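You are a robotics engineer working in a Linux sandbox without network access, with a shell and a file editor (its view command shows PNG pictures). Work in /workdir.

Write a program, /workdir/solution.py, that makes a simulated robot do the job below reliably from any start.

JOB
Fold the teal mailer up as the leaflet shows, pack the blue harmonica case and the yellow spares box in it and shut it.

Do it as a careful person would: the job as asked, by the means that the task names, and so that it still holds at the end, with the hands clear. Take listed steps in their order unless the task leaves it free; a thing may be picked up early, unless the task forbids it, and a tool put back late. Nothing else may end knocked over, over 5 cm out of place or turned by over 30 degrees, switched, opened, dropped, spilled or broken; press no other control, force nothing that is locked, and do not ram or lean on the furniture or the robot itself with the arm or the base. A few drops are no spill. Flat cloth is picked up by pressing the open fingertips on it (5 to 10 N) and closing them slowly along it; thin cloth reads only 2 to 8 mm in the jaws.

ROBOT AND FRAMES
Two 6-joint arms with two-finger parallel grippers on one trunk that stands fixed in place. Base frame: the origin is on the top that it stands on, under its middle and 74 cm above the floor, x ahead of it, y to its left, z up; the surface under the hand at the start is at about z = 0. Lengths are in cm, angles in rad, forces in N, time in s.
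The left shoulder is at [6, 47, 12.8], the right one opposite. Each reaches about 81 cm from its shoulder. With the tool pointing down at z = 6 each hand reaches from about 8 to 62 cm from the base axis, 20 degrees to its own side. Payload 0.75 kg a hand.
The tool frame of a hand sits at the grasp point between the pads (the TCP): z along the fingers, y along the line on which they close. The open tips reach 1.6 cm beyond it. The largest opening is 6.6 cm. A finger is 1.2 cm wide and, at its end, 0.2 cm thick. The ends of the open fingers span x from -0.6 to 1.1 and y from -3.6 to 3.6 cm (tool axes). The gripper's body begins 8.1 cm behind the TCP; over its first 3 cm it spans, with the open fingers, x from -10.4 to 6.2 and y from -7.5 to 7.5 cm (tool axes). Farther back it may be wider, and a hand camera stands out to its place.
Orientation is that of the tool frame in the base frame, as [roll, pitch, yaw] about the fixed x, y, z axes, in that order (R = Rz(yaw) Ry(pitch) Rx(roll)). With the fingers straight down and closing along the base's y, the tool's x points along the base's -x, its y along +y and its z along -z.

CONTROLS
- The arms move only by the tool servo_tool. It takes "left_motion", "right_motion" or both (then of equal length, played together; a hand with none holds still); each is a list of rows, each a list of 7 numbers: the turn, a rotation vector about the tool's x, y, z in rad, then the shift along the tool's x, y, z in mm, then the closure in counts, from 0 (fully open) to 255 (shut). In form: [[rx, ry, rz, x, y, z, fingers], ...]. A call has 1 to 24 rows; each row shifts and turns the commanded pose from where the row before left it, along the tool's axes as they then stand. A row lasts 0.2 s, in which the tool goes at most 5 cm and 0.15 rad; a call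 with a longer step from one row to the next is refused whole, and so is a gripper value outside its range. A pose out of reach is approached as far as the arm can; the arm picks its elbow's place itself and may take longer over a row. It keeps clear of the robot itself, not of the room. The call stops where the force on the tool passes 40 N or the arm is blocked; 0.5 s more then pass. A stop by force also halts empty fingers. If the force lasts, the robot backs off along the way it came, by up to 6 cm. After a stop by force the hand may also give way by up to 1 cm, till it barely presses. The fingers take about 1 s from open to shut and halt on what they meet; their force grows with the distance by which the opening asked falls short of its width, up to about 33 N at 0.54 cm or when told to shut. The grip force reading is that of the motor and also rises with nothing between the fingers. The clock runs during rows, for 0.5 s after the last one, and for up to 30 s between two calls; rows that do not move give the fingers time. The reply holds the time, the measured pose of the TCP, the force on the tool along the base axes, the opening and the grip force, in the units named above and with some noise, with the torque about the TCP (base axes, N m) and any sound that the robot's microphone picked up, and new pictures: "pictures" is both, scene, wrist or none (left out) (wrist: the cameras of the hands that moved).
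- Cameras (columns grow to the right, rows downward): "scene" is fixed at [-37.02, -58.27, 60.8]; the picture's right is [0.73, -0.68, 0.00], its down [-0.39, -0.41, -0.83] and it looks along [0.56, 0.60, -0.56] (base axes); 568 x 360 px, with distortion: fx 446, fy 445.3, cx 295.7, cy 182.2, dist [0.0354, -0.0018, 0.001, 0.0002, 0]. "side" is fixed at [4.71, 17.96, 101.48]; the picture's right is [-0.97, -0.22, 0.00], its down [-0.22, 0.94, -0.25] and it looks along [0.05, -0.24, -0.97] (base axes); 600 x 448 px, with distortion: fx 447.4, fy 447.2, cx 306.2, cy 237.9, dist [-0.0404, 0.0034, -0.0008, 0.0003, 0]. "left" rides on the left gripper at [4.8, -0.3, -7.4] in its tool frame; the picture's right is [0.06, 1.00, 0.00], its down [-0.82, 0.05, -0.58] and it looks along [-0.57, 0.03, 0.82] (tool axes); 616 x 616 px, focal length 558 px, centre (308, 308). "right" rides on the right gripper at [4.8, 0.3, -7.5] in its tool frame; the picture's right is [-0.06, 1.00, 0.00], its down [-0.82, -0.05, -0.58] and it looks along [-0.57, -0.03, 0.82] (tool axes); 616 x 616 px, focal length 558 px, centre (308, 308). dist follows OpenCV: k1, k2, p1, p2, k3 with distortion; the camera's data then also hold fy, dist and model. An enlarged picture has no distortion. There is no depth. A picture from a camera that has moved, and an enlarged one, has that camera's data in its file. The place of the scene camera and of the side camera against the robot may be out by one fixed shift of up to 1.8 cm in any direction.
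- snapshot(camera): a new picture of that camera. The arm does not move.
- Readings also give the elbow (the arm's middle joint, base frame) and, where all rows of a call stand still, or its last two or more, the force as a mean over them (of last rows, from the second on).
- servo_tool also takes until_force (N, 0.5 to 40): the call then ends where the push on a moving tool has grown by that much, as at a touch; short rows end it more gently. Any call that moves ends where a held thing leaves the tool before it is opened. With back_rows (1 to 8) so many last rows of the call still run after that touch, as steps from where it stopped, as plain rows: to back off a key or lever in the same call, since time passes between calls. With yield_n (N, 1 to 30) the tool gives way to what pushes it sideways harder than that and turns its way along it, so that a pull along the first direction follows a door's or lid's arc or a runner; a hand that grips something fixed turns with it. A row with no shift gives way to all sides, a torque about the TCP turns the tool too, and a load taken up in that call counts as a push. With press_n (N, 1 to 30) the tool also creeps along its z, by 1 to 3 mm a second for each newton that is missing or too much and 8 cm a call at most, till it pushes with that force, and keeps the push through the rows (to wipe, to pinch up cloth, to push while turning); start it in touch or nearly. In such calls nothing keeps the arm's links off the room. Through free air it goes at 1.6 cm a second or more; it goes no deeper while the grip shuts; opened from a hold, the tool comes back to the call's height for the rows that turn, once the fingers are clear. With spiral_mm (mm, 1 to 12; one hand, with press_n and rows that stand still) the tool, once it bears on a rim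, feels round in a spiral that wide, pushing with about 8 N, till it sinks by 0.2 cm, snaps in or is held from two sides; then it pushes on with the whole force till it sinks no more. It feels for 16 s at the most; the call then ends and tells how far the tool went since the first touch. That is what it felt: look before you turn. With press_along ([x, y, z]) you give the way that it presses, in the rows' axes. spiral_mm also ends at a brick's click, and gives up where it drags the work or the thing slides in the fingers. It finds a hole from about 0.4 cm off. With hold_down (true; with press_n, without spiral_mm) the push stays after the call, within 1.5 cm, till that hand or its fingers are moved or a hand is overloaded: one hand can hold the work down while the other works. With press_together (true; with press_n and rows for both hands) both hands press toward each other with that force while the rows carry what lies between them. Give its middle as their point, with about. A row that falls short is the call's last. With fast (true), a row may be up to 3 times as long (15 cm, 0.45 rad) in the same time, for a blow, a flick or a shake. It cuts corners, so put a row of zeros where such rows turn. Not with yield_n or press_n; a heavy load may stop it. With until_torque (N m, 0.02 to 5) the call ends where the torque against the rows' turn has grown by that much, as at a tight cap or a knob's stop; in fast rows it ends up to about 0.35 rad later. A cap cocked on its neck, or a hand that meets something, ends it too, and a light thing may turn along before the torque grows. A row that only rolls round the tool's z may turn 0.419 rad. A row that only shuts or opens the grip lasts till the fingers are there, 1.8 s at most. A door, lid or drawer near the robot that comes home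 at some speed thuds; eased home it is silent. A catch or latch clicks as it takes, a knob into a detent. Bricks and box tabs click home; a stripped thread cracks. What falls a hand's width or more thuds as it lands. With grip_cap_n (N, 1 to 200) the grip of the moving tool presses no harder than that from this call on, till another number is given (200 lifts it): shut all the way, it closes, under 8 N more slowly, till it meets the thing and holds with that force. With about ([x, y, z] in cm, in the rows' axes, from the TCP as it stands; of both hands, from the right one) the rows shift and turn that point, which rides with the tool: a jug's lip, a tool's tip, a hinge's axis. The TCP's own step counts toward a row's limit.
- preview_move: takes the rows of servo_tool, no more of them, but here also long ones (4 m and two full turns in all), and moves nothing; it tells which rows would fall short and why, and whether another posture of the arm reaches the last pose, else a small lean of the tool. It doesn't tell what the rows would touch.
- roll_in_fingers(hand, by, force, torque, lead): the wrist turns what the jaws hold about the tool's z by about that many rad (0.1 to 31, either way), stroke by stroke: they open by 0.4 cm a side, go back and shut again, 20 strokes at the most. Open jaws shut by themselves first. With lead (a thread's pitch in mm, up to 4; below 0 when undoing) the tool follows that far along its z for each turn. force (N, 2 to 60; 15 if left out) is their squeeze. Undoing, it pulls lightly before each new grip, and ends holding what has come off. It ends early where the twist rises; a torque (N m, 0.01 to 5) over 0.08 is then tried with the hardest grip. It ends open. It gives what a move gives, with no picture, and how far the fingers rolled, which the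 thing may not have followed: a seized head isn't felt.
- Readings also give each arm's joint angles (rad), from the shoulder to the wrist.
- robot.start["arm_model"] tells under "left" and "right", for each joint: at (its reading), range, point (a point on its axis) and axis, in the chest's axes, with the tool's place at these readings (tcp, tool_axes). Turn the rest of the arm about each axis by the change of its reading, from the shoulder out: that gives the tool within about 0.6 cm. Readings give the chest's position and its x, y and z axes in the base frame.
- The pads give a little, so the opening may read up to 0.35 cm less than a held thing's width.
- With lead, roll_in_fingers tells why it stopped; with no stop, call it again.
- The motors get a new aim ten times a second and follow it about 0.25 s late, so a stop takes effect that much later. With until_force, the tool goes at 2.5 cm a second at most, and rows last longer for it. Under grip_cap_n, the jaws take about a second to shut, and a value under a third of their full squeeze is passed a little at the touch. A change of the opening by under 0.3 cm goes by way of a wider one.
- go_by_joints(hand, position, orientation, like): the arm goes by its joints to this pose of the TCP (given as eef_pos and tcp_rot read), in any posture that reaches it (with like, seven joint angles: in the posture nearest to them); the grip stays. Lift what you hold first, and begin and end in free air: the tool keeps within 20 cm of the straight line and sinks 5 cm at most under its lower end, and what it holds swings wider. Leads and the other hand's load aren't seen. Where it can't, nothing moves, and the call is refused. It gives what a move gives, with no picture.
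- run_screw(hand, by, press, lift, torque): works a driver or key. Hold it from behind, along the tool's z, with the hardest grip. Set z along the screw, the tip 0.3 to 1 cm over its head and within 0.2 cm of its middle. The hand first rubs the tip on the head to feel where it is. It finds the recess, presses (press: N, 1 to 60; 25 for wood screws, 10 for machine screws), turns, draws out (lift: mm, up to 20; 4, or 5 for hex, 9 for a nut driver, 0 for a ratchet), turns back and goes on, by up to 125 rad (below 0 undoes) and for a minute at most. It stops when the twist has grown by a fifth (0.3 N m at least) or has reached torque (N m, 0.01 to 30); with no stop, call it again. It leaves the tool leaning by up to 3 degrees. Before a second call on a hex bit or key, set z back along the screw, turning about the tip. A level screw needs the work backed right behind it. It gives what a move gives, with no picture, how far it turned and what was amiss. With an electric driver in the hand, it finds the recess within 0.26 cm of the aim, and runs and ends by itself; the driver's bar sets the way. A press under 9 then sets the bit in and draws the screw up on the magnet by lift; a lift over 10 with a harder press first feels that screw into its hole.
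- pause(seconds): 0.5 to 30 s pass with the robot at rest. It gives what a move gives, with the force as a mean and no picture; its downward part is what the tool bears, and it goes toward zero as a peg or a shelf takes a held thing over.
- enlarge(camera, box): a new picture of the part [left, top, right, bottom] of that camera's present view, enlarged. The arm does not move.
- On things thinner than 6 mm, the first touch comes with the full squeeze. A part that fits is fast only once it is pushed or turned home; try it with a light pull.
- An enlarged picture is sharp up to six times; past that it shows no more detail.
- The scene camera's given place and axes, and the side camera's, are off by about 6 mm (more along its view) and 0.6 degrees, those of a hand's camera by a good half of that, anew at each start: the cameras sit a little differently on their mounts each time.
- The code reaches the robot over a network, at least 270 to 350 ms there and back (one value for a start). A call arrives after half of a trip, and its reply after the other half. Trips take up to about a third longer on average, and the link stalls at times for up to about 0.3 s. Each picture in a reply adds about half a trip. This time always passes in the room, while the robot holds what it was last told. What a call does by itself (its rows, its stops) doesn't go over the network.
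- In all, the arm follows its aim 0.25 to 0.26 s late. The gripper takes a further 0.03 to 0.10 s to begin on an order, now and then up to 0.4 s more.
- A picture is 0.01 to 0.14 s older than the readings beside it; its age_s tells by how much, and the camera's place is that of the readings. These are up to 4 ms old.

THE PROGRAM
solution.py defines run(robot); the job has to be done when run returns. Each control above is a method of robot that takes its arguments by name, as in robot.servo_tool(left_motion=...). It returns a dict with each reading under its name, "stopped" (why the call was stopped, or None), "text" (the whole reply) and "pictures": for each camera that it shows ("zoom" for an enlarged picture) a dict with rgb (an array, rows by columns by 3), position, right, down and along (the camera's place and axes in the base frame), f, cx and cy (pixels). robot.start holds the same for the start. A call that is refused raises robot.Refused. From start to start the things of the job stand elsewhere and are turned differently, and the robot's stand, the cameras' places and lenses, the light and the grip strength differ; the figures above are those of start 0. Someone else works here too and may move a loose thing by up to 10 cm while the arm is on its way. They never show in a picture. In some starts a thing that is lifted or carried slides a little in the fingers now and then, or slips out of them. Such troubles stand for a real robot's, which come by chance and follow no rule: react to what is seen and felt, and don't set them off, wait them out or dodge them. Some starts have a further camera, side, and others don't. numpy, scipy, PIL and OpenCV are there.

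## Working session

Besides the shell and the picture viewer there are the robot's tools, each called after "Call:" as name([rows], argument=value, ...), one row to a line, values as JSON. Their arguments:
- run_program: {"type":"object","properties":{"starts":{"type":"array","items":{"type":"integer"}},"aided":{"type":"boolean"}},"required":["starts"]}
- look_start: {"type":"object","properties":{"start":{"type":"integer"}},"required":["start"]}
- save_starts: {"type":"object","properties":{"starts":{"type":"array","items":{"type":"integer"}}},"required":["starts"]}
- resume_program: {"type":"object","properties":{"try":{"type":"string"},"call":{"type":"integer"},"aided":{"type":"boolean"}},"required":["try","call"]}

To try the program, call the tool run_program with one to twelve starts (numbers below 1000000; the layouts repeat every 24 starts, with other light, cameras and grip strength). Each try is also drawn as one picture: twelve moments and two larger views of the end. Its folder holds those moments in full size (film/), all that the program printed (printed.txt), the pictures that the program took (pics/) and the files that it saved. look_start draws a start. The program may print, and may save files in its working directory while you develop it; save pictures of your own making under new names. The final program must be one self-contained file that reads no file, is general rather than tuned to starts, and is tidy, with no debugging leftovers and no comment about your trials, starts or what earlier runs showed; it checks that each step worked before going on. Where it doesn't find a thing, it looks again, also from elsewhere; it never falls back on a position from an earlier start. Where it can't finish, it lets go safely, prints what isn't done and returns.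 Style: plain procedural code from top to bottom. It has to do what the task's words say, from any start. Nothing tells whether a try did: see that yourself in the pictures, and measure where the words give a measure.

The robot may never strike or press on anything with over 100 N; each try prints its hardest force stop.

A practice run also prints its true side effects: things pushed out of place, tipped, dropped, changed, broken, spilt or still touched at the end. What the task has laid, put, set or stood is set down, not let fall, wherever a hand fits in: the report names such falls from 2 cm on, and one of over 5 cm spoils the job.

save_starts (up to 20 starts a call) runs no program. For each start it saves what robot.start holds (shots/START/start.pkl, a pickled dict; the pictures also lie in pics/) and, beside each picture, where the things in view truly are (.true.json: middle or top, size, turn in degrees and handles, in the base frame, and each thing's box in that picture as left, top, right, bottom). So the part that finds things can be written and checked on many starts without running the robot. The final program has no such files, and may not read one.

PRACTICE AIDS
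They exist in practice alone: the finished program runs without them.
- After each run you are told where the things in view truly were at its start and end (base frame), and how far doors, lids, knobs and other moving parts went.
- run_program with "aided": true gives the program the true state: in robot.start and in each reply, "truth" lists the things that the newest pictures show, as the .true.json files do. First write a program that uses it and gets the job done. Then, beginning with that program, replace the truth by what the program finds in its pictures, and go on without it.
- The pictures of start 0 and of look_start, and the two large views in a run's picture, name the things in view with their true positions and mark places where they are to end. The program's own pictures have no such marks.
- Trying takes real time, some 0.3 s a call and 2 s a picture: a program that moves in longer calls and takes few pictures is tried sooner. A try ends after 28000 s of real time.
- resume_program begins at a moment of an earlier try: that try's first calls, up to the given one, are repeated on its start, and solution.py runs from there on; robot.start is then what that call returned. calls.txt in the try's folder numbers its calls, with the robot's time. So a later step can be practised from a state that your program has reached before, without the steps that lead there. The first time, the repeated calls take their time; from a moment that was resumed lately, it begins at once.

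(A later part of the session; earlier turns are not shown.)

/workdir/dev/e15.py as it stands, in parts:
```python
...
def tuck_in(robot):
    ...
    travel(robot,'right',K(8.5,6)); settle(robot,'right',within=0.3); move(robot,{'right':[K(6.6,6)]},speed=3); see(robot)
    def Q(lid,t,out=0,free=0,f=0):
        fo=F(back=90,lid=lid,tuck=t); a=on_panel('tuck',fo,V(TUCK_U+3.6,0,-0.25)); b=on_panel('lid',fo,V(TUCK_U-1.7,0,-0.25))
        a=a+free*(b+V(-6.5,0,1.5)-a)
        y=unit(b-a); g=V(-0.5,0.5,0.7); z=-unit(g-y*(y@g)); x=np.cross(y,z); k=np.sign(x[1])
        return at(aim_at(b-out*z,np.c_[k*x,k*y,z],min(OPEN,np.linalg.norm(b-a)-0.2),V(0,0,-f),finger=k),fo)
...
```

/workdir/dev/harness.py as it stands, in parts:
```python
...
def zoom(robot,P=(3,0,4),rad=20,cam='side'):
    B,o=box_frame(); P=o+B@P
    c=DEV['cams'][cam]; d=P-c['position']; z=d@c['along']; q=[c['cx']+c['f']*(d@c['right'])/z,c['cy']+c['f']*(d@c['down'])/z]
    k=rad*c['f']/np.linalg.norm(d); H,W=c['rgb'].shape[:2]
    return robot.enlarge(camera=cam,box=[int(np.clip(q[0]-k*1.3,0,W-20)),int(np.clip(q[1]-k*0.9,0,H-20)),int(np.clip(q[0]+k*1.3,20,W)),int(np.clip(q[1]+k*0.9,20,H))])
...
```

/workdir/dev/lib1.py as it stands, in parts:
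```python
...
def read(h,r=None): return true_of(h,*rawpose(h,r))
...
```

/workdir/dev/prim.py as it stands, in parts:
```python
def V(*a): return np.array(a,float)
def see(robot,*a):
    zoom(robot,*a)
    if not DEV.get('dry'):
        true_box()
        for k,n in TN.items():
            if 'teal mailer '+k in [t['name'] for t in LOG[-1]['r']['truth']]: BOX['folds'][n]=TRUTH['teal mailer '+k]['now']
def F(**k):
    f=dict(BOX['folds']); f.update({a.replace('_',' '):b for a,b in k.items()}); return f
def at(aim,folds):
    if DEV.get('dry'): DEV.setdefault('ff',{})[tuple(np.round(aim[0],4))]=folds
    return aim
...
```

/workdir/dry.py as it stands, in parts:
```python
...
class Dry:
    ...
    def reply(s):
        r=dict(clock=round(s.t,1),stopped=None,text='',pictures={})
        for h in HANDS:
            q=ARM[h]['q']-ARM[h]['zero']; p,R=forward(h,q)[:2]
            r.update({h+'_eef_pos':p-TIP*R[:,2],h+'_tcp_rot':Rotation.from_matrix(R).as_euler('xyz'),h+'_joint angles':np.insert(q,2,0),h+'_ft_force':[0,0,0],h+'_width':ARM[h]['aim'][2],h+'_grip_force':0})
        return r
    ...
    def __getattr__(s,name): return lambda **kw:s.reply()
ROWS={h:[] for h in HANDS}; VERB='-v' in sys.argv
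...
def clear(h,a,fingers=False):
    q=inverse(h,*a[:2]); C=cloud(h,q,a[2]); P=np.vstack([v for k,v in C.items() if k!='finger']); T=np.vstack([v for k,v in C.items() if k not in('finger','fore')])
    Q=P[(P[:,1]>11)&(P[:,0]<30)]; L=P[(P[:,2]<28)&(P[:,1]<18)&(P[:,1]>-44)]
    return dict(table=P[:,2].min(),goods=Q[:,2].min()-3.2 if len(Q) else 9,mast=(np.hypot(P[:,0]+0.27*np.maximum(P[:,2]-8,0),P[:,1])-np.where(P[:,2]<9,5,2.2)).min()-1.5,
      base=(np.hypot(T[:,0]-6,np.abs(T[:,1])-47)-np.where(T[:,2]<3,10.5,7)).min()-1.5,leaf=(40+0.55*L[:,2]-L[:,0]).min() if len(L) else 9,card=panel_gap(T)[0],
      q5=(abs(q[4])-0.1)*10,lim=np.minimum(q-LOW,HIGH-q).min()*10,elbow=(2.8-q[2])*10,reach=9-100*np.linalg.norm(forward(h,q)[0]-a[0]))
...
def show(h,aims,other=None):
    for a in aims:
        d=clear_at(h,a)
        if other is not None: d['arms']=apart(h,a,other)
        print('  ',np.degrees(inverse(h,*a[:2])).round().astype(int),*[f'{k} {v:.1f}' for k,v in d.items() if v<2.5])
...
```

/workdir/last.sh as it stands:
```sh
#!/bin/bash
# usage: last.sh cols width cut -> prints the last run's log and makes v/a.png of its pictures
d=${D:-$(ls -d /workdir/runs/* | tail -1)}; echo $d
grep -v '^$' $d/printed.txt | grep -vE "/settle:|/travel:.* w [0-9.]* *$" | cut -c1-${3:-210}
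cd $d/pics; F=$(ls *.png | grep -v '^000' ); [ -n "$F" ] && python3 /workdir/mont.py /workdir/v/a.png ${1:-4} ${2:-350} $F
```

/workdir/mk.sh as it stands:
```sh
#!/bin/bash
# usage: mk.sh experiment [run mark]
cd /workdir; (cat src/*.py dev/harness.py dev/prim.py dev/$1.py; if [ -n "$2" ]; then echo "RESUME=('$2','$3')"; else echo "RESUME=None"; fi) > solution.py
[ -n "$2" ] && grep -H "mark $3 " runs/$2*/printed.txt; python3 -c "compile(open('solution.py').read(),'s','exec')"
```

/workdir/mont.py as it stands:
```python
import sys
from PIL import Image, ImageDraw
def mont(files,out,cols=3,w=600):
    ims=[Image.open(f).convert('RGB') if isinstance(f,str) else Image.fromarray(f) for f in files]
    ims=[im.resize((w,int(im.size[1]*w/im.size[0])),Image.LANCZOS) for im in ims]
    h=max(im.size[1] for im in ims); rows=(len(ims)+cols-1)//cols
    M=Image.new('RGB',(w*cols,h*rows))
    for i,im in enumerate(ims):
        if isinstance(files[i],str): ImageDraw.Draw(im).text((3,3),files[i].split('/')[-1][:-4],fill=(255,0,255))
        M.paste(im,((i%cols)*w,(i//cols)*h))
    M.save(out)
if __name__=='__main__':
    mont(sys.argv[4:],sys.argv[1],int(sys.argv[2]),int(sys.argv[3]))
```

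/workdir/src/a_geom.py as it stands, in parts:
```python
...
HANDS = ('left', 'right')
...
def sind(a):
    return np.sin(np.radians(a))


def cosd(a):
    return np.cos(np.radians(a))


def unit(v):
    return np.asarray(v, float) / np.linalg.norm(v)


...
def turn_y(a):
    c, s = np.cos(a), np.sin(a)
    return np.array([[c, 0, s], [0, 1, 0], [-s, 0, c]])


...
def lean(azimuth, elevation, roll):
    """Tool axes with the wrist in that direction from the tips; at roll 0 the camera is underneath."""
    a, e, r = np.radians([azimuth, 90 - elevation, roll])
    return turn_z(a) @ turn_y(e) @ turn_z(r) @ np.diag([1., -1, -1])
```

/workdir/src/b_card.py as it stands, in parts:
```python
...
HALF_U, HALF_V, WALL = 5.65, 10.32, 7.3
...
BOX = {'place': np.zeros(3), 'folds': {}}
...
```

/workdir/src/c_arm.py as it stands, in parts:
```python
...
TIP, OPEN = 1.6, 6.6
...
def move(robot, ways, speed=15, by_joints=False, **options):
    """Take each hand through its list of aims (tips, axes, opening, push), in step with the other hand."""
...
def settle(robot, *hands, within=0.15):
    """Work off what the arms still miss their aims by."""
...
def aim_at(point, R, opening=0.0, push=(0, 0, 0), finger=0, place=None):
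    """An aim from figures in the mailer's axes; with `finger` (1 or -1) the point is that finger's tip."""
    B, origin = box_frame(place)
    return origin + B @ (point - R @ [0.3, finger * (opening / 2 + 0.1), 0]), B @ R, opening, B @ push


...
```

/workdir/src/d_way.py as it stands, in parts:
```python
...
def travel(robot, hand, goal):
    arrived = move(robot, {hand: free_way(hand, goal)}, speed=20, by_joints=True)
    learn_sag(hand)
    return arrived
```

```bash
cd /workdir && cat dry.py
```

```text
"""dry run of solution.py with an ideal robot: reach and clearances for each call"""
import sys,pickle,json,glob,numpy as np
from scipy.spatial import cKDTree
G={}; exec(open('/workdir/solution.py').read(),G); globals().update({k:v for k,v in G.items() if not k.startswith('__')})
def grid(x,y,s,d=1.1):
    ax=[np.linspace(a,b,max(2,int((b-a)/d)+1)) for a,b in (x,y,s)]
    P=np.stack(np.meshgrid(*ax,indexing='ij'),-1); m=np.ones(P.shape[:3],bool); m[1:-1,1:-1,1:-1]=False
    return P[m]*[1,1,-1]
PARTS={'rail':grid((-2.3,2.3),(-7.5,7.5),(9.2,11.3)),'cam':grid((4.1,6.2),(-1.5,1.5),(8.7,10.5)),'block':np.vstack([grid((-11.7,-6.5),(-2.2,2.2),(11.2,15.3)),grid((-6.5,-2),(-2.2,2.2),(11.5,13))]),'body':grid((-4,2.5),(-3.5,3.5),(11.3,23),1.6)}
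def cloud(h,q,w):
    tip,R,pts,_=forward(h,q)
    out={k:tip+v@R.T for k,v in PARTS.items()}
    F=[]
    for s in (3,4,5,6,7,8):
        x0,x1=np.interp(s,[0,6.7,9],[-.2,-2.6,-2.3]),np.interp(s,[0,6.7,9],[.85,2.8,2.3]); y=np.interp(s,[0,4,5.5,7],[.15,1.85,2.4,2.6])
        F+=[[x,g*(w/2+yy),-s] for g in (1,-1) for x in (x0,0,x1) for yy in (0.1*s,y)]
    out['finger']=tip+np.array(F)@R.T
    d=unit(pts[3]-pts[2]); a=unit(np.cross(d,[0.01,0,1])); b=np.cross(d,a)
    out['fore']=np.array([pts[2]+d*t+3.3*(a*np.cos(k)+b*np.sin(k)) for t in np.arange(0,31,2.) for k in np.arange(0,6.2,.785)])
    return out
def panel_gap(P):
    B,o=box_frame(); P=(P-o)@B; best=(9,'')
    for n,(R,t) in panel_frames(BOX['folds']).items():
        L=(P-t)@R; poly=np.array(PANELS[n][3],np.float32); lo,hi=poly.min(0)-2,poly.max(0)+2
        for p in L[(np.abs(L[:,2])<2)&(L[:,:2]>lo).all(1)&(L[:,:2]<hi).all(1)]:
            d=np.hypot(max(0,-cv2.pointPolygonTest(poly,(float(p[0]),float(p[1])),True)),p[2])
            best=min(best,(d,n))
    return best
class Dry:
    class Refused(Exception): pass
    def __init__(s,n):
        s.start=pickle.load(open(f'/workdir/shots/{n}/start.pkl','rb')); s.t=0
        s.start['truth']=[t for f in glob.glob(f'/workdir/shots/{n}/pics/*.true.json') for t in (lambda d:d if isinstance(d,list) else d.get('things',d.get('truth')))(json.load(open(f)))]
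    def reply(s):
        r=dict(clock=round(s.t,1),stopped=None,text='',pictures={})
        for h in HANDS:
            q=ARM[h]['q']-ARM[h]['zero']; p,R=forward(h,q)[:2]
            r.update({h+'_eef_pos':p-TIP*R[:,2],h+'_tcp_rot':Rotation.from_matrix(R).as_euler('xyz'),h+'_joint angles':np.insert(q,2,0),h+'_ft_force':[0,0,0],h+'_width':ARM[h]['aim'][2],h+'_grip_force':0})
        return r
    def servo_tool(s,**kw):
        n=max(len(v) for v in ROWS.values()); s.t+=0.2*len(kw.get('left_motion') or kw['right_motion'])+0.9; W={}; keep=BOX['folds']
        def low(k,v,lim,what=''):
            if v<lim and (k not in W or v<W[k][0]): W[k]=(v,f'{what}@{i+1}/{n}')
        for i in range(n):
            C={}
            for h in HANDS:
                if ROWS[h]: BOX['folds']=dict(DEV.get('ff',{}).get(tuple(np.round(ROWS[h][i][1][0],4)),BOX['folds']))
            for h in HANDS:
                q,aim,dq=ROWS[h][i] if ROWS[h] else (ARM[h]['q'],ARM[h]['aim'],0)
                C[h]=cloud(h,q,aim[2])
                if not ROWS[h]: continue
                m=np.minimum(q-LOW,HIGH-q); low(h[0]+' limit',m.min(),0.1,f'q{m.argmin()+1}'); low(h[0]+' q5',abs(q[4]),0.25); low(h[0]+' -jump',-dq,-0.4)
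                low(h[0]+' -reach',-np.linalg.norm(forward(h,q)[0]-aim[0]),-0.01)
                low(h[0]+' -elbow',-q[2],-2.55)
                for k,P in C[h].items():
                    if k!='finger': low(h[0]+' table',P[:,2].min(),1.2,k)
                    low(h[0]+' mast',(np.hypot(P[:,0]+0.27*np.maximum(P[:,2]-8,0),P[:,1])-np.where(P[:,2]<9,5,2.2)).min(),3,k)
                    if k!='fore': low(h[0]+' base',(np.hypot(P[:,0]-6,np.abs(P[:,1])-47)-np.where(P[:,2]<3,10.5,7)).min(),3,k)
                    Q=P[(P[:,2]<28)&(P[:,1]<18)&(P[:,1]>-44)]
                    if len(Q): low(h[0]+' leaflet',(40+0.55*Q[:,2]-Q[:,0]).min(),1.5,k)
                    Q=P[(P[:,1]>11)&(P[:,0]<30)]
                    if len(Q) and k!='finger': low(h[0]+' goods',Q[:,2].min()-3.2,1.2,k)
                    d,nm=panel_gap(P)
                    if k!='finger': low(h[0]+' card',d,0.9,k+'-'+nm)
            T=cKDTree(np.vstack(list(C['right'].values())))
            for k,P in C['left'].items(): low('arms',T.query(P)[0].min(),3,k)
        print(f"t={s.t:.0f} {DEV['tag']} "+' '.join(f"{h[0]}q{np.degrees(ARM[h]['q']).round().astype(int)}".replace('  ',' ').replace('  ',' ') for h in HANDS if ROWS[h] and VERB),'; '.join(f'{k} {v:.2f} {w}' for k,(v,w) in W.items())) if W or VERB else 0
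        for h in HANDS: ROWS[h].clear()
        BOX['folds']=keep
        return s.reply()
    def __getattr__(s,name): return lambda **kw:s.reply()
ROWS={h:[] for h in HANDS}; VERB='-v' in sys.argv
def nr(h,aim,f=G['command_for']):
    q0=ARM[h]['q']; r=f(h,aim); ROWS[h].append((ARM[h]['q'],aim,np.abs(ARM[h]['q']-q0).max())); return r
G['command_for']=nr; G['RESUME']=None; DEV.update(dry=True,quiet=True)
tb=G['true_box']; G['true_box']=lambda:tb() if not BOX['place'].any() else None
if __name__=='__main__': run(Dry(int(sys.argv[1])))
def clear(h,a,fingers=False):
    q=inverse(h,*a[:2]); C=cloud(h,q,a[2]); P=np.vstack([v for k,v in C.items() if k!='finger']); T=np.vstack([v for k,v in C.items() if k not in('finger','fore')])
    Q=P[(P[:,1]>11)&(P[:,0]<30)]; L=P[(P[:,2]<28)&(P[:,1]<18)&(P[:,1]>-44)]
    return dict(table=P[:,2].min(),goods=Q[:,2].min()-3.2 if len(Q) else 9,mast=(np.hypot(P[:,0]+0.27*np.maximum(P[:,2]-8,0),P[:,1])-np.where(P[:,2]<9,5,2.2)).min()-1.5,
      base=(np.hypot(T[:,0]-6,np.abs(T[:,1])-47)-np.where(T[:,2]<3,10.5,7)).min()-1.5,leaf=(40+0.55*L[:,2]-L[:,0]).min() if len(L) else 9,card=panel_gap(T)[0],
      q5=(abs(q[4])-0.1)*10,lim=np.minimum(q-LOW,HIGH-q).min()*10,elbow=(2.8-q[2])*10,reach=9-100*np.linalg.norm(forward(h,q)[0]-a[0]))
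def worst(*ds): return min((round(float(v),1),k) for d in ds for k,v in d.items())

def clear_at(h,a):
    keep=BOX['folds']; BOX['folds']=DEV.get('ff',{}).get(tuple(np.round(a[0],4)),keep); d=clear(h,a); BOX['folds']=keep; return d
def show(h,aims,other=None):
    for a in aims:
        d=clear_at(h,a)
        if other is not None: d['arms']=apart(h,a,other)
        print('  ',np.degrees(inverse(h,*a[:2])).round().astype(int),*[f'{k} {v:.1f}' for k,v in d.items() if v<2.5])
def apart(h,a,b):
    return cKDTree(np.vstack(list(cloud(h,inverse(h,*a[:2]),a[2]).values()))).query(np.vstack(list(cloud(OTHER[h],inverse(OTHER[h],*b[:2]),b[2]).values())))[0].min()
def _sdf():
    out={}
    for n,p in PANELS.items():
        poly=np.array(p[3]); lo=poly.min(0)-4; sz=((poly.max(0)+4-lo)*10).astype(int)
        m=np.ones(sz[::-1],np.uint8); cv2.fillPoly(m,[np.round((poly-lo)*10).astype(np.int32)],0); out[n]=(lo,cv2.distanceTransform(m,cv2.DIST_L2,5)/10)
    return out
SDF=_sdf(); _PF={}
def panel_gap(P):
    B,o=box_frame(); P=(P-o)@B; best=(4,''); key=tuple(sorted(BOX['folds'].items()))
    if key not in _PF: _PF[key]=panel_frames(BOX['folds'])
    for n,(R,t) in _PF[key].items():
        L=(P-t)@R; L=L[np.abs(L[:,2])<4]
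        if not len(L): continue
        lo,D=SDF[n]; ij=np.clip(((L[:,:2]-lo)*10).astype(int),0,np.array(D.shape[::-1])-1)
        best=min(best,(float(np.hypot(D[ij[:,1],ij[:,0]],L[:,2]).min()),n))
    return best
def search(h,stages,azs,els,rolls,step=(31,16,31),cap=2.2):
    """stages: functions R -> clearance dict(s). Best bottleneck path over a grid of leans."""
    import itertools
    C=np.array(list(itertools.product(azs,els,rolls))); S=[]; Q=[]
    for f in stages:
        r=[f(lean(*c)) for c in C]; S.append([worst(*x[0]) for x in r]); Q.append(np.array([inverse(h,*x[1][:2]) for x in r]))
    sc=np.array([[min(v,cap) for v,_ in s] for s in S]); cost=np.exp(-2*sc)*300
    D=np.abs(C[:,None]-C[None]); ok=(D<=step).all(2); tot=cost[0]; back=[]
    for k in range(1,len(stages)):
        dq=np.abs(Q[k-1][:,None]-Q[k][None]).max(2)
        M=tot[:,None]+np.where(ok&(dq<1.6),D.sum(2)/60,1e9); back.append(M.argmin(0)); tot=M.min(0)+cost[k]
    i=[int(tot.argmin())]
    for b in back[::-1]: i.insert(0,int(b[i[0]]))
    return [(tuple(int(x) for x in C[j]),S[k][j]) for k,j in enumerate(i)]
def best_hold(h,spots,work,w=0,z=0.35,n=5,azs=None,els=(50,60,70,80,90),rolls=range(-180,180,30)):
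    T=cKDTree(np.vstack([hand_points(OTHER[h],inverse(OTHER[h],*a[:2]),a[2]) for a in work])); out=[]; keep=ARM[OTHER[h]].copy()
    ARM[OTHER[h]].update(q=np.array([-1.5,0,1,0,1,0]),aim=(0,0,0))
    C=[(uv,az,el,r) for uv in spots for az in (azs or SIDE[h]*np.arange(60,181,20)) for el in els for r in rolls]
    A=[aim_at(V(*uv,z),lean(az,el,r),w) for uv,az,el,r in C]; cl=clearances(h,A)
    for c,a,x in zip(C,A,cl):
        if x<-0.3: continue
        d=clear(h,a); d['arms']=T.query(hand_points(h,inverse(h,*a[:2]),w))[0].min()-1
        P=hand_points(h,inverse(h,*a[:2]),w)[:48]; d['fing']=gaps_to_card(P[P[:,2]>z+2.5]).min()+0.7
        out.append((worst(d),c[0],int(c[1]),c[2],c[3]))
    print(*sorted(out)[::-1][:n],sep='\n'); ARM[OTHER[h]].update(keep)

def finger_cloud(a,s0=2.5):
    F=[]
    for s in np.arange(s0,9,0.8):
        x0,x1=np.interp(s,[0,6.7,9],[-.2,-2.6,-2.3]),np.interp(s,[0,6.7,9],[.85,2.8,2.3]); y=np.interp(s,[0,4,5.5,7],[.15,1.85,2.4,2.6])
        F+=[[x*(1 if yy==0 else 0.6),g*(a[2]/2+yy),-s] for g in (1,-1) for x in (x0,0,x1) for yy in (0,y)]
    return a[0]+np.array(F)@a[1].T
def full(h,a,folds,other=None,fing=0.9):
    keep=BOX['folds']; BOX['folds']=folds; d=clear(h,a)
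    if fing is not None: d['fing']=panel_gap(finger_cloud(a))[0]+fing
    BOX['folds']=keep
    if other is not None: d['arms']=other.query(hand_points(h,inverse(h,*a[:2]),a[2])[::2],distance_upper_bound=8)[0].min()-1.5
    return d
def tree(h,a): return cKDTree(hand_points(h,inverse(h,*a[:2]),a[2]))
def tune(h,make,x0,places,other=None,iters=300,sig=12,seed=0,fing=0.9,wj=1.0):
    """make(x) -> list of (aim, folds); other() -> aim of the other hand."""
    rng=np.random.default_rng(seed); T={}
    def cost(x,show=False):
        c=0
        for i,p in enumerate(places):
            BOX['place']=V(*p)
            if i not in T: T[i]=tree(OTHER[h],other()) if other else None
            A=make(x); Q=np.array([inverse(h,*a[:2]) for a,_ in A]); c+=wj*(np.abs(np.diff(Q,axis=0)).max(1)**2).sum()*len(A)/10 if len(A)>1 else 0
            D=[full(h,a,f,T[i],fing) for a,f in A]
            c+=np.mean([sum(30*np.exp(-2*max(v,-2))-min(v+2,0)*3000 for v in d.values()) for d in D])
            if show: print('  ',p,' '.join('%.1f%s'%worst(d) for d in D))
        if show: print('   q',*[np.degrees(q).round().astype(int) for q in Q[[0,len(Q)//2,-1]]])
        return c
    x=np.array(x0,float); c=cost(x)
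    for k in range(iters):
        y=x+rng.normal(size=x.shape)*sig*(1-0.75*k/iters)*(rng.random(x.shape)<max(0.25,2/x.size))
        if x.ndim==2 and k%3==0: y=x+rng.normal(size=x.shape[1])*sig*(1-0.75*k/iters)*np.exp(-(np.arange(len(x))-rng.integers(len(x)))**2/2.)[:,None]
        d=cost(y)
        if d<c: x,c=y,d
    x=(np.round(x/5)*5 if cost(np.round(x/5)*5)<1.15*c else np.round(x)).astype(int); print(round(c,1),x.tolist()); cost(x,True); return x
```

```bash
cd /workdir && D=/workdir/runs/043_start9 ./last.sh 4 400 220 | sed -E 's/[LR](BE|FE|IW|OW|WT)=[0-9]+ ?//g' | tail -40
```

```text
/workdir/runs/043_start9
336 t=655.8 tuck_in:744 | r 6.5 -0.2 5.1 e -1 -2 -9 F 18 24 0 w 6.61 
337 t=None see/zoom:465 side box[25.5, -3.2, 0.2] yaw2 BW=90 LLW=88 L=34 RLW=88 
340 t=664.5 tuck_in:752 | l -1.9 0.4 14.7 e 9 4 -3 F 2 9 -6 w 5.01 
341 t=None tuck_in/zoom:465 side box[25.5, -3.2, 0.2] yaw2 BW=90 LLW=88 L=41 RLW=88 TF=66
342 t=668.7 tuck_in:752 | l -2.9 -0.2 13.0 e -6 -2 -1 F -2 0 8 w 3.64 
343 t=None tuck_in/zoom:465 side box[25.9, -3.5, 0.2] yaw3 BW=90 FW=84 LLW=89 L=54 RLW=89 TF=92
344 t=671.5 tuck_in:752 | l -4.1 -0.2 11.3 e -7 -2 1 F -3 -6 6 w 3.61 
345 t=None tuck_in/zoom:465 side box[25.9, -3.5, 0.2] yaw3 BW=90 FW=84 LLW=89 L=66 RLW=89 TF=87
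346 t=673.9 tuck_in:752 | l -4.8 -0.3 9.4 e -8 -3 0 F -4 -1 8 w 3.58 
347 t=None tuck_in/zoom:465 side box[26.0, -3.5, 0.2] yaw3 BW=90 FW=90 LLW=89 L=76 RLW=89 TF=82
348 t=678.2 tuck_in:752 | l -6.3 0.0 10.6 e 2 0 1 F 1 -4 5 w 6.52 
349 t=None tuck_in/zoom:465 side box[25.9, -3.4, 0.2] yaw2 BW=91 FW=90 LLW=89 L=78 RLW=89 TF=53
350 t=680.5 tuck_in:752 | l -6.6 -0.2 9.3 e 3 -2 10 F 4 1 16 w 6.44 
351 t=None tuck_in/zoom:465 side box[25.9, -3.6, 0.2] yaw2 BW=91 FW=90 LLW=89 L=85 RLW=89 TF=53
352 t=684.1 tuck_in:752 | l -6.6 -0.2 9.0 e 3 -2 8 F 1 4 21 w 6.44 
353 t=None tuck_in/zoom:465 side box[25.9, -3.6, 0.2] yaw2 BW=91 FW=90 LLW=89 L=86 RLW=89 TF=41
354 t=686.8 tuck_in:753 | l -5.8 4.0 12.5 e 0 -0 -4 F 6 -14 -2 w 6.50 | r 8.5 -0.2 13.1 e -0 -2 -9 F -9 -10 -2 w 6.61 
355 t=None see/zoom:465 side box[25.7, -2.2, 0.2] yaw1 BW=91 FW=90 LLW=89 L=68 RLW=89 TF=42
356 t=698.1 tuck_in:753
357 t=None see/zoom:465 side box[25.7, -2.2, 0.2] yaw1 BW=91 FW=90 LLW=89 L=68 RLW=89 TF=42
=== mark tuck_in at call 357
```

View /workdir/v/a.png

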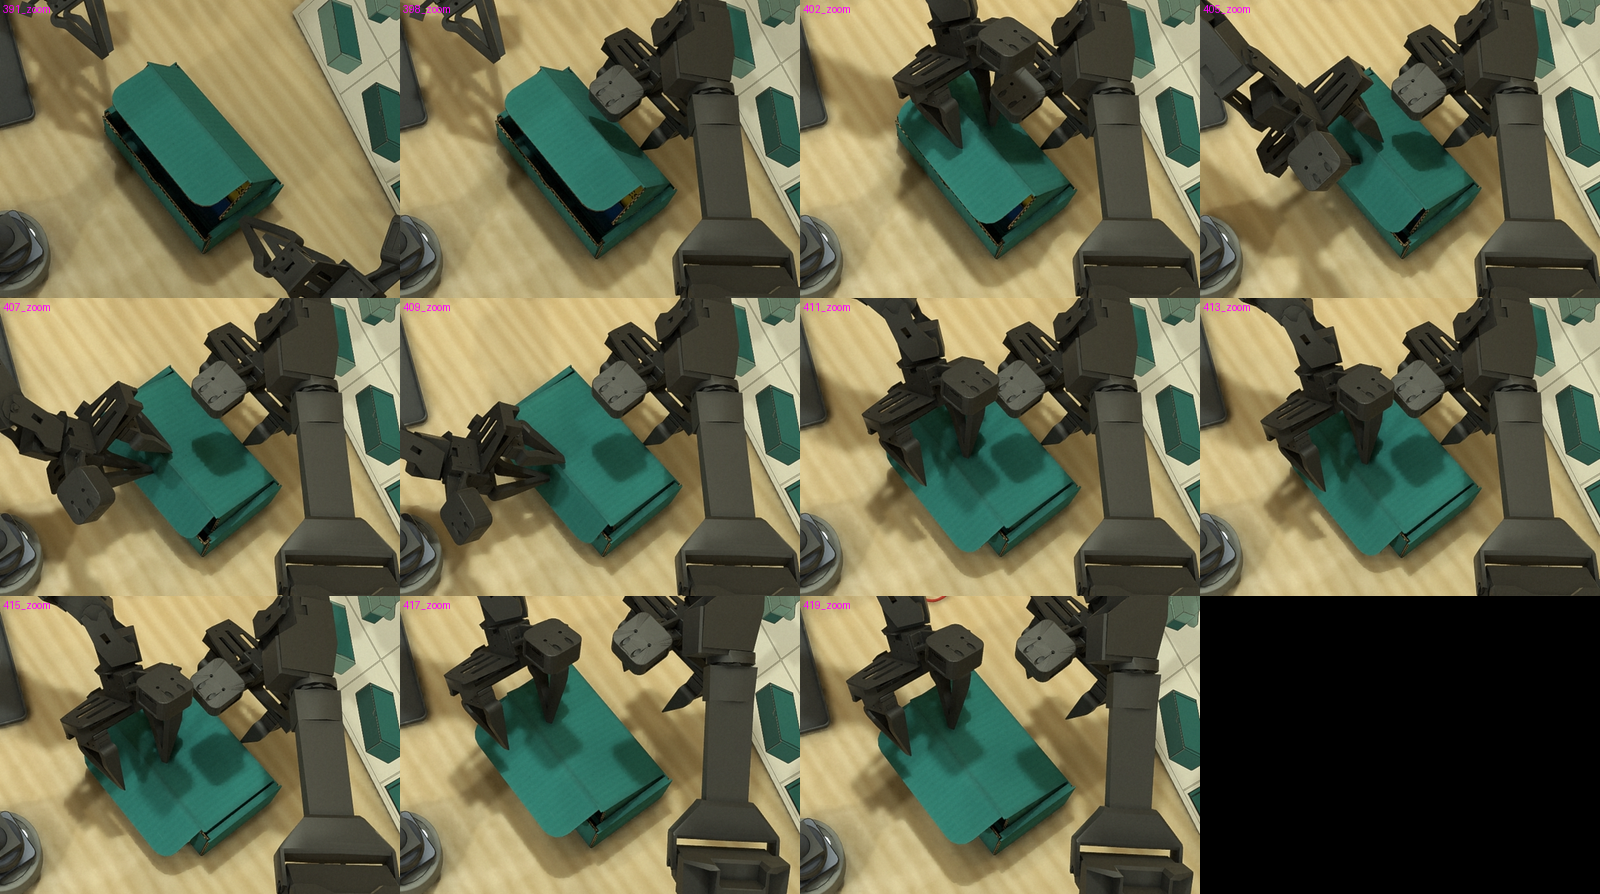

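```bash
cd /workdir && D=/workdir/runs/042_start9 ./last.sh 4 400 220 | sed -E 's/[LR](BE|FE|IW|OW|WT)=[0-9]+ ?//g' | tail -42; ls runs/042_start9; grep -n "def tuck_in" -A14 runs/042_start9/solution.py 2>/dev/null
```

```text
311 t=604.1 wings_in/let_wall:719 | l -4.9 9.8 10.8 e -0 -3 13 F 1 2 -9 w 3.19 
312 t=None wings_in/sync:730
every row is in reach
313 t=605.6 wings_in/sync:732
SYNC 605.6 ['clock: 605.6'] [ 2.95  0.5   7.79 -3.83 -5.72  8.59]
314 t=None wings_in/sync:730
every row is in reach
315 t=607.0 wings_in/sync:732
SYNC 607.0 ['clock: 607.0'] [ 0.2   7.34  7.42 -4.72 -7.52  4.07]
320 t=None wings_in/zoom:465 side box[24.0, -3.4, 0.2] yaw2 LLW=54 RLW=54 TF=53
321 t=626.3 wings_in:739 | l 5.4 8.0 17.5 e -0 2 -7 F -9 13 -0 w 6.61 | r 5.5 -8.0 17.8 e 1 -3 -4 F -8 -10 0 w 6.52 
322 t=None wings_in/zoom:465 side box[24.0, -3.4, 0.2] yaw2 LLW=95 RLW=100 TF=53
323 t=630.5 wings_in:739 | l 1.0 7.7 16.0 e 2 1 -0 F 10 -8 1 w 5.04 | r 0.8 -7.9 15.9 e 0 -3 -1 F 12 5 -2 w 5.04 
324 t=None wings_in/zoom:465 side box[24.3, -3.3, 0.2] yaw2 LLW=98 L=18 RLW=100 TF=75
325 t=634.2 wings_in:739 | l -1.6 7.7 13.8 e 0 1 2 F 4 -0 5 w 4.73 | r -1.6 -7.8 13.8 e -0 -2 2 F 8 5 1 w 4.70 
326 t=None wings_in/zoom:465 side box[24.3, -3.3, 0.2] yaw2 LLW=99 L=34 RLW=103 TF=85
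327 t=637.2 wings_in:739 | l -3.0 7.8 10.5 e -1 0 -5 F 0 2 5 w 4.37 | r -2.9 -8.0 10.7 e -0 -2 -3 F 2 0 4 w 4.34 
328 t=None wings_in/zoom:465 side box[25.0, -3.3, 0.2] yaw2 LLW=95 L=55 RLW=98 TF=92
329 t=640.7 wings_in:740 | l -1.9 12.9 16.1 e -2 1 -0 F 7 -11 -3 w 5.88 | r -1.9 -13.1 16.0 e -1 -2 -2 F 10 10 -4 w 5.94 
330 t=None see/zoom:465 side box[25.5, -3.2, 0.2] yaw2 LLW=88 L=34 RLW=88 TF=53
=== mark wings_in at call 330
336 t=655.8 tuck_in:744 | r 6.5 -0.2 5.1 e -1 -2 -9 F 18 23 -0 w 6.61 
337 t=None see/zoom:465 side box[25.5, -3.2, 0.2] yaw2 BW=90 FW=84 LLW=88 L=34 RLW=88 
341 t=None tuck_in/zoom:465 side box[25.5, -3.2, 0.2] yaw2 BW=90 FW=84 LLW=88 L=34 RLW=88 TF=53
342 t=668.6 tuck_in:748 | l -4.0 -0.1 12.9 e -5 -1 0 F -4 -4 10 w 0.00 
343 t=None tuck_in/zoom:465 side box[25.5, -3.2, 0.2] yaw2 BW=90 FW=84 LLW=88 L=39 RLW=88 TF=104
344 t=671.2 tuck_in:749 | l -4.9 -0.1 10.3 e -3 -1 0 F -2 -3 8 w 0.00 
345 t=None tuck_in/zoom:465 side box[25.6, -3.2, 0.2] yaw2 BW=90 FW=84 LLW=88 L=54 RLW=88 TF=106
346 t=673.9 tuck_in:750 | l -5.3 -0.1 7.3 e -4 -1 -1 F -2 -3 7 w 0.00 
347 t=None tuck_in/zoom:465 side box[25.6, -3.2, 0.2] yaw2 BW=90 FW=84 LLW=89 L=58 RLW=89 TF=109
348 t=677.5 tuck_in:751 | l -4.5 -0.1 13.8 e -6 -1 -5 F -3 1 -8 w 0.00 
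349 t=None tuck_in/zoom:465 side box[25.6, -3.2, 0.2] yaw2 BW=90 FW=84 LLW=87 L=30 RLW=87 TF=96
350 t=680.7 tuck_in:753 | l -3.7 -0.1 7.4 e -4 -1 -1 F -2 -4 8 w 0.00 
351 t=None tuck_in/zoom:465 side box[25.6, -3.2, 0.2] yaw2 BW=90 FW=84 LLW=88 L=44 RLW=88 TF=122
352 t=682.3 tuck_in:753 | l -3.7 0.4 5.7 e -4 4 -15 F -2 -5 8 w 0.00 
353 t=686.1 tuck_in:753
354 t=None tuck_in/zoom:465 side box[25.6, -3.2, 0.2] yaw2 BW=90 FW=84 LLW=88 L=44 RLW=88 TF=122
355 t=689.0 tuck_in:754 | l -3.4 0.1 13.3 e -1 1 -7 F -0 0 -10 w 0.00 | r 8.4 -0.1 13.3 e -1 -1 -7 F -15 -18 -4 w 6.61 
356 t=None see/zoom:465 side box[27.7, -3.5, 0.2] yaw-3 BW=90 FW=84 LLW=86 L=26 RLW=86 TF=69
357 t=700.4 tuck_in:754
358 t=None see/zoom:465 side box[27.7, -3.5, 0.2] yaw-3 BW=90 FW=84 LLW=86 L=26 RLW=86 TF=68
=== mark tuck_in at call 358
calls.txt
film
film.png
log.pkl
pics
printed.txt
solution.py
742:def tuck_in(robot):
743-    K=lambda u,z:aim_at(V(u,0,z),turn_y(np.radians(20))@lean(-90,90,90),OPEN)
744-    travel(robot,'right',K(8.5,6)); settle(robot,'right',within=0.3); move(robot,{'right':[K(6.6,6)]},speed=3); see(robot)
745-    L=BOX['folds']['lid']+BOX['folds']['back']-90
746-    Q=lambda psi,r:at(aim_at(V(5.9-r*sind(psi),0,7.45+r*cosd(psi)),lean(145,48,-70)),F(lid=max(L,psi-20),tuck=np.interp(r,[10.8,14],[105,55])))
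747-    travel(robot,'left',Q(L+14,16)); settle(robot,'left',within=0.3); zoom(robot)
748-    move(robot,{'left':[Q(L+14,13.8),Q(max(L+20,60),10.8)]},speed=3); zoom(robot)
749-    move(robot,{'left':[Q(a,10.8) for a in (65,70,75)]},speed=3); zoom(robot)
750-    move(robot,{'left':[Q(a,10.8) for a in (80,85,90)]},speed=3); zoom(robot)
751-    move(robot,{'left':[Q(84,12.5),Q(72,13.5),Q(55,12)]},speed=5); zoom(robot)
752-    P=lambda z,f=0:at(aim_at(V(-3.3,0,z),lean(145,55,-70),0,V(0,0,-f)),F(lid=90,tuck=90))
753-    move(robot,{'left':[P(13),P(7.5)]},speed=4); zoom(robot);  move(robot,{'left':[P(7.2,8)]}); robot.pause(seconds=3); zoom(robot)
754-    move(robot,{'left':[P(14)],'right':[K(8.5,14)]},speed=6); see(robot); robot.pause(seconds=10); see(robot)
755-STEPS=[setup,back_up,carry,front_lift,front_up,left_ears,raise_side,nudge,roll1,roll2,to_left,right_ears,right_raise,right_roll,pack,fold_tuck,wings,wings_in,tuck_in]
756-RESUME=('041','wings')
```

```bash
cd /workdir && python3 - <<'E'
s=open('dev/e15.py').read()
i=s.index("    def Q(lid,t,out=0,free=0,f=0):"); j=s.index("STEPS=[")
s=s[:i]+'''    def Q(psi,r,slope=38,w=5,finger=-1,f=0):
        y=V(cosd(slope),0,sind(slope)); g=V(-0.5,0.5,0.7); z=-unit(g-y*(y@g)); x=np.cross(y,z); k=np.sign(x[1])
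        return at(aim_at(V(HALF_U-r*sind(psi),0,7.45+r*cosd(psi)),np.c_[k*x,k*y,z],w,V(0,0,-f),finger=k*finger),F(back=90,lid=max(34,psi-22) if finger<0 else psi,tuck=np.interp(r,[10,14],[110,55])))
    travel(robot,'left',Q(49,16)); settle(robot,'left',within=0.3)
    for way in ([(49,13.8),(60,10)],[(a,10) for a in (65,70,75)],[(80,10),(84,10.1),(88,10.3)],[(68,8,30,5.3,1),(72,8.3,15,6,1)],[(a,8.7,15,6,1) for a in (78,84,90)],[(90,8.7,15,6,1,10)]*10):
        move(robot,{'left':[Q(*a) for a in way]},speed=3); zoom(robot)
    move(robot,{'left':[Q(55,12,15,6,1)],'right':[K(8.5,14)]},speed=6); see(robot); robot.pause(seconds=20); see(robot)
'''+s[j:]
open('dev/e15.py','w').write(s)
s=open('dry.py').read()
s=s.replace("    def __getattr__(s,name): return lambda **kw:s.reply()","    def go_by_joints(s,**kw):\n        ROWS[kw['hand']].clear(); return s.reply()\n    def __getattr__(s,name): return lambda **kw:s.reply()")
open('dry.py','w').write(s)
E
./mk.sh e15 042 wings_in; time python3 dry.py 9 | tail -12
```

```text
runs/042_start9/printed.txt:=== mark wings_in at call 330
SYNC 440.0 [''] [-2.5 17.   7.  -3.5 -4.   3.5]
t=468 wings_in:740  r -elbow -2.57 @10/10
=== mark wings_in at call 269
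t=484 tuck_in/travel:415  arms 2.60 finger@23/23
t=487 tuck_in:750  arms 0.28 finger@9/12
t=489 tuck_in:750  l card 0.86 cam-tuck@1/6; arms 0.58 finger@2/6
t=491 tuck_in:750  l card 0.14 rail-tuck@1/6; arms 1.68 rail@6/6
t=493 tuck_in:750  l card 0.23 rail-tuck@1/6; arms 0.46 rail@5/6
t=495 tuck_in:750  l card 0.09 rail-tuck@1/6; arms 1.09 rail@1/6
t=498 tuck_in:750  arms 2.26 rail@1/10
t=500 tuck_in:751  l card 0.02 rail-tuck@2/7; arms 2.54 rail@1/7
=== mark tuck_in at call 290
real	0m33.911s
user	0m33.839s
sys	0m0.125s
```

```bash
cd /workdir && cat > /tmp/s.py <<'E'
from dry import *
BOX['place']=V(25.5,-3,0)
BOX['folds']={'back':90,'front':86,'lid':40,'tuck':105,**{f'{s} {n}':90 for s in HANDS for n in ('back ear','front ear','wing','outer','top','inner')}}
def Q(psi,r,slope=38,w=5,finger=-1,f=0,side=35):
    y=V(cosd(slope),0,sind(slope)); z=-(V(-sind(slope),0,cosd(slope))*cosd(side)+V(0,sind(side),0)); x=np.cross(y,z); k=np.sign(x[1])*KK
    return at(aim_at(V(HALF_U-r*sind(psi),0,7.45+r*cosd(psi)),np.c_[k*x,k*y,z],w,V(0,0,-f),finger=k*finger),F(back=90,lid=max(34,psi-22) if finger<0 else psi,tuck=np.interp(r,[10,14],[110,55])))
for KK in (1,-1):
  for side in (25,40):
    K=aim_at(V(6.2,0,6),lean(-55,50,0))
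    print(KK,side); show('right',[K])
    show('left',[Q(*a,side=side) for a in [(49,16),(60,10),(75,10),(88,10.3),(72,8.3,15,6,1),(90,8.7,15,6,1)]],K)
E
python3 - < /tmp/s.py
```

```text
1 25
   [  44   29   87   45   64 -101] card 1.8
   [ 86  11  90 -41  54   5]
   [ 81  15  96 -45  44   9]
   [ 83  17  98 -49  42  15]
   [ 83  18 100 -52  40  20] card 2.2
   [ 77  17  96 -12  40  -8]
   [ 79  19  98 -14  36  -5]
1 40
   [  44   29   87   45   64 -101] card 1.8
   [ 82   4 104 -48  31  11]
   [ 77   9 109 -60  22  22] card 1.5
   [ 79  11 111 -71  21  35] card 1.1
   [ 80  14 113 -81  21  46] card 0.9
   [ 75  12 109  -4  17 -17] card 1.8 q5 1.9
   [ 76  14 112 -10  12 -11] card 2.2 q5 1.1
-1 25
   [  44   29   87   45   64 -101] card 1.8
   [  86   11   92  -41   53 -175] lim 0.0
   [  81   14   97  -45   43 -171] lim 0.7
   [  82   16  100  -49   41 -165] lim 1.8
   [  83   18  102  -53   39 -159]
   [ 77  16  97 -12  39 172] lim 0.6
   [ 78  18 100 -14  35 175] lim 0.0
-1 40
   [  44   29   87   45   64 -101] card 1.8
   [  82    4  106  -48   30 -169] lim 1.1
   [  77    9  110  -61   21 -157]
   [  78   11  112  -73   20 -143]
   [  79   13  114  -84   20 -131] card 2.3
   [ 74  12 111  -4  16 162] q5 1.7 lim 2.2
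   [ 76  14 113 -10  11 169] q5 0.9 lim 1.1
```

```bash
cd /workdir && python3 - <<'E'
s=open('dev/e15.py').read()
s=s.replace("g=V(-0.5,0.5,0.7); z=-unit(g-y*(y@g)); x=np.cross(y,z); k=np.sign(x[1])\n        return at(aim_at(V(HALF_U-r","z=-(V(-sind(slope),0,cosd(slope))*cosd(22)+V(0,sind(22),0)); x=np.cross(y,z); k=np.sign(x[1])\n        return at(aim_at(V(HALF_U-r")
s=s.replace("K=lambda u,z:aim_at(V(u,0,z),turn_y(np.radians(20))@lean(-90,90,90),OPEN)","K=lambda u,z:aim_at(V(u,0,z),lean(-55,50,0))").replace("K(6.6,6)","K(6.3,6)")
open('dev/e15.py','w').write(s)
E
./mk.sh e15 042 wings_in
```

```text
runs/042_start9/printed.txt:=== mark wings_in at call 330
```

Call:
resume_program(try="042_start9", call=330, aided=true)

```text
start 9: the program ran to its end; ended at 704 s after 25 calls; force stops 0; side effects: none; picture: runs/044_start9/film.png
truly, at the start (base frame, cm): teal mailer middle [12.3, -14.1, 0.2], turned -93.0 degrees; blue harmonica case middle [12.8, 26.3, 1.8], turned -109.0 degrees; teal mailer inside top [12.7, -14.2, 0.3], turned -93.0 degrees; yellow spares box middle [6.0, 28.7, 1.3], turned -109.0 degrees; teal mailer left lid wing middle [31.2, -3.1, 0.2], turned to 0.0 degrees (shut 90.0, open 0.0); teal mailer lid middle [30.7, -15.0, 0.2], turned to -0.0 degrees (shut 90.0, open 0.0); teal mailer tuck flap middle [39.5, -15.5, 0.2], turned to -0.0 degrees (shut 90.0, open 0.0); teal mailer left back ear middle [22.0, -2.1, 0.2], turned to 0.0 degrees (shut 90.0, open 0.0); mailer leaflet middle [55.9, -16.1, 13.3], turned -106.0 degrees; teal mailer back wall middle [21.6, -14.6, 0.2], turned to -0.0 degrees (shut 90.0, open 0.0); teal mailer right lid wing middle [30.1, -26.9, 0.2], turned to 0.0 degrees (shut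 90.0, open 0.0); teal mailer left outer wall middle [13.0, -0.2, 0.2], turned to -0.0 degrees (shut 90.0, open 0.0); teal mailer right back ear middle [20.8, -27.1, 0.2], turned to 0.0 degrees (shut 90.0, open 0.0); teal mailer left wall top middle [13.2, 3.8, 0.2], turned to 0.0 degrees (shut 90.0, open 0.0); teal mailer left inner wall middle [13.4, 7.7, 0.2], turned to 0.0 degrees (shut 90.0, open 0.0); red patch lead middle [41.2, 24.2, 0.3]
truly, at the end (base frame, cm): teal mailer middle [24.8, -3.0, 0.2], turned -89.0 degrees; blue harmonica case middle [23.5, -3.4, 1.7], turned -89.0 degrees; teal mailer inside top [25.2, -3.0, 0.3], turned -89.0 degrees; yellow spares box middle [28.2, -3.8, 1.2], turned -89.0 degrees; teal mailer lid middle [24.8, -3.0, 7.7], turned to 86.6 degrees (shut 90.0, open 0.0); teal mailer tuck flap middle [19.3, -3.1, 4.6], turned to 92.2 degrees (shut 90.0, open 0.0); teal mailer front wall middle [18.8, -3.1, 3.8], turned to 84.4 degrees (shut 90.0, open 0.0); teal mailer back wall middle [30.4, -2.9, 3.8], turned to 91.1 degrees (shut 90.0, open 0.0); teal mailer right wall top middle [25.0, -13.0, 7.5], turned to 81.0 degrees (shut 90.0, open 0.0); teal mailer left wall top middle [24.5, 7.0, 7.5], turned to 83.6 degrees (shut 90.0, open 0.0); teal mailer right lid wing middle [25.0, -12.2, 5.0], turned to 89.1 degrees (shut 90.0, open 0.0); teal mailer right front ear middle [21.5, -13.1, 3.9], turned to 89.5 degrees (shut 90.0, open 0.0); teal mailer left lid wing middle [24.5, 6.3, 5.0], turned to 89.1 degrees (shut 90.0, open 0.0); teal mailer right inner wall middle [25.0, -12.6, 4.0], turned to 98.4 degrees (shut 90.0, open 0.0); teal mailer left inner wall middle [24.6, 6.6, 3.9], turned to 95.8 degrees (shut 90.0,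 open 0.0); teal mailer right outer wall middle [25.0, -13.3, 3.8], turned to 89.7 degrees (shut 90.0, open 0.0)
truly, parts that move: teal mailer left lid wing turns from 90 (shut) to 0 (open) degrees: 0 at the start, 0 to 89.1 on the way, 89.1 at the end; teal mailer lid turns from 90 (shut) to 0 (open) degrees: -0 at the start, -0 to 86.6 on the way, 86.6 at the end; teal mailer tuck flap turns from 90 (shut) to 0 (open) degrees: -0 at the start, -0 to 114.6 on the way, 92.2 at the end; teal mailer left back ear turns from 90 (shut) to 0 (open) degrees: 0 at the start, 0 to 89.5 on the way, 89.5 at the end; teal mailer back wall turns from 90 (shut) to 0 (open) degrees: -0 at the start, -0 to 91.1 on the way, 91.1 at the end; teal mailer right lid wing turns from 90 (shut) to 0 (open) degrees: 0 at the start, 0 to 89.1 on the way, 89.1 at the end; teal mailer left outer wall turns from 90 (shut) to 0 (open) degrees: -0 at the start, -0 to 89.6 on the way, 89.6 at the end; teal mailer right back ear turns from 90 (shut) to 0 (open) degrees: 0 at the start, 0 to 0 on the way, 0 at the end
```

```bash
cd /workdir && ./last.sh 4 400 220 | sed -E 's/[LR](BE|FE|IW|OW|WT)=[0-9]+ ?//g' | tail -40
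```

```text
/workdir/runs/044_start9
335 t=652.0 tuck_in:744 | r 6.3 -0.2 5.8 e -0 -2 -2 F 14 14 -3 w 0.00 
336 t=None see/zoom:465 side box[25.5, -3.2, 0.2] yaw2 BW=90 FW=84 LLW=88 L=34 RLW=88 
340 t=665.0 tuck_in:750 | l -1.4 -0.2 14.0 e -5 -2 -1 F -2 -4 8 w 4.98 
341 t=None tuck_in/zoom:465 side box[25.5, -3.2, 0.2] yaw2 BW=90 FW=84 LLW=88 L=37 RLW=88 TF=113
342 t=667.6 tuck_in:750 | l -2.2 -0.1 11.5 e -3 -1 -1 F -2 -4 9 w 4.98 
343 t=None tuck_in/zoom:465 side box[25.5, -3.2, 0.2] yaw2 BW=90 FW=84 LLW=88 L=49 RLW=88 TF=114
344 t=670.6 tuck_in:750 | l -2.7 -0.1 9.4 e -1 -1 -0 F -1 -4 9 w 4.93 
345 t=None tuck_in/zoom:465 side box[25.6, -3.2, 0.2] yaw2 BW=91 FW=84 LLW=89 L=65 RLW=89 TF=115
346 t=673.3 tuck_in:750 | l -4.8 0.1 9.4 e 4 1 2 F 1 3 -5 w 6.05 
347 t=None tuck_in/zoom:465 side box[25.4, -3.2, 0.2] yaw2 BW=91 FW=84 LLW=89 L=71 RLW=89 TF=101
348 t=676.0 tuck_in:750 | l -5.5 -0.2 7.4 e 6 -2 8 F 2 -2 16 w 6.05 
349 t=None tuck_in/zoom:465 side box[25.4, -3.4, 0.2] yaw2 BW=91 FW=84 LLW=89 L=85 RLW=89 TF=93
350 t=679.3 tuck_in:750 | l -5.5 -0.1 7.2 e 5 -1 5 F 2 -0 21 w 6.13 
351 t=None tuck_in/zoom:465 side box[25.4, -3.4, 0.2] yaw2 BW=91 FW=84 LLW=89 L=87 RLW=89 TF=92
352 t=682.1 tuck_in:751 | l -7.3 0.1 13.0 e -2 1 -6 F 0 1 -9 w 5.99 | r 8.5 -0.2 13.6 e 0 -2 -4 F 0 1 -8 w 0.00 
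353 t=None see/zoom:465 side box[24.8, -3.0, 0.2] yaw1 BW=91 FW=84 LLW=89 L=87 RLW=89 TF=92
354 t=703.5 tuck_in:751
355 t=None see/zoom:465 side box[24.8, -3.0, 0.2] yaw1 BW=91 FW=84 LLW=89 L=87 RLW=89 TF=92
=== mark tuck_in at call 355
```

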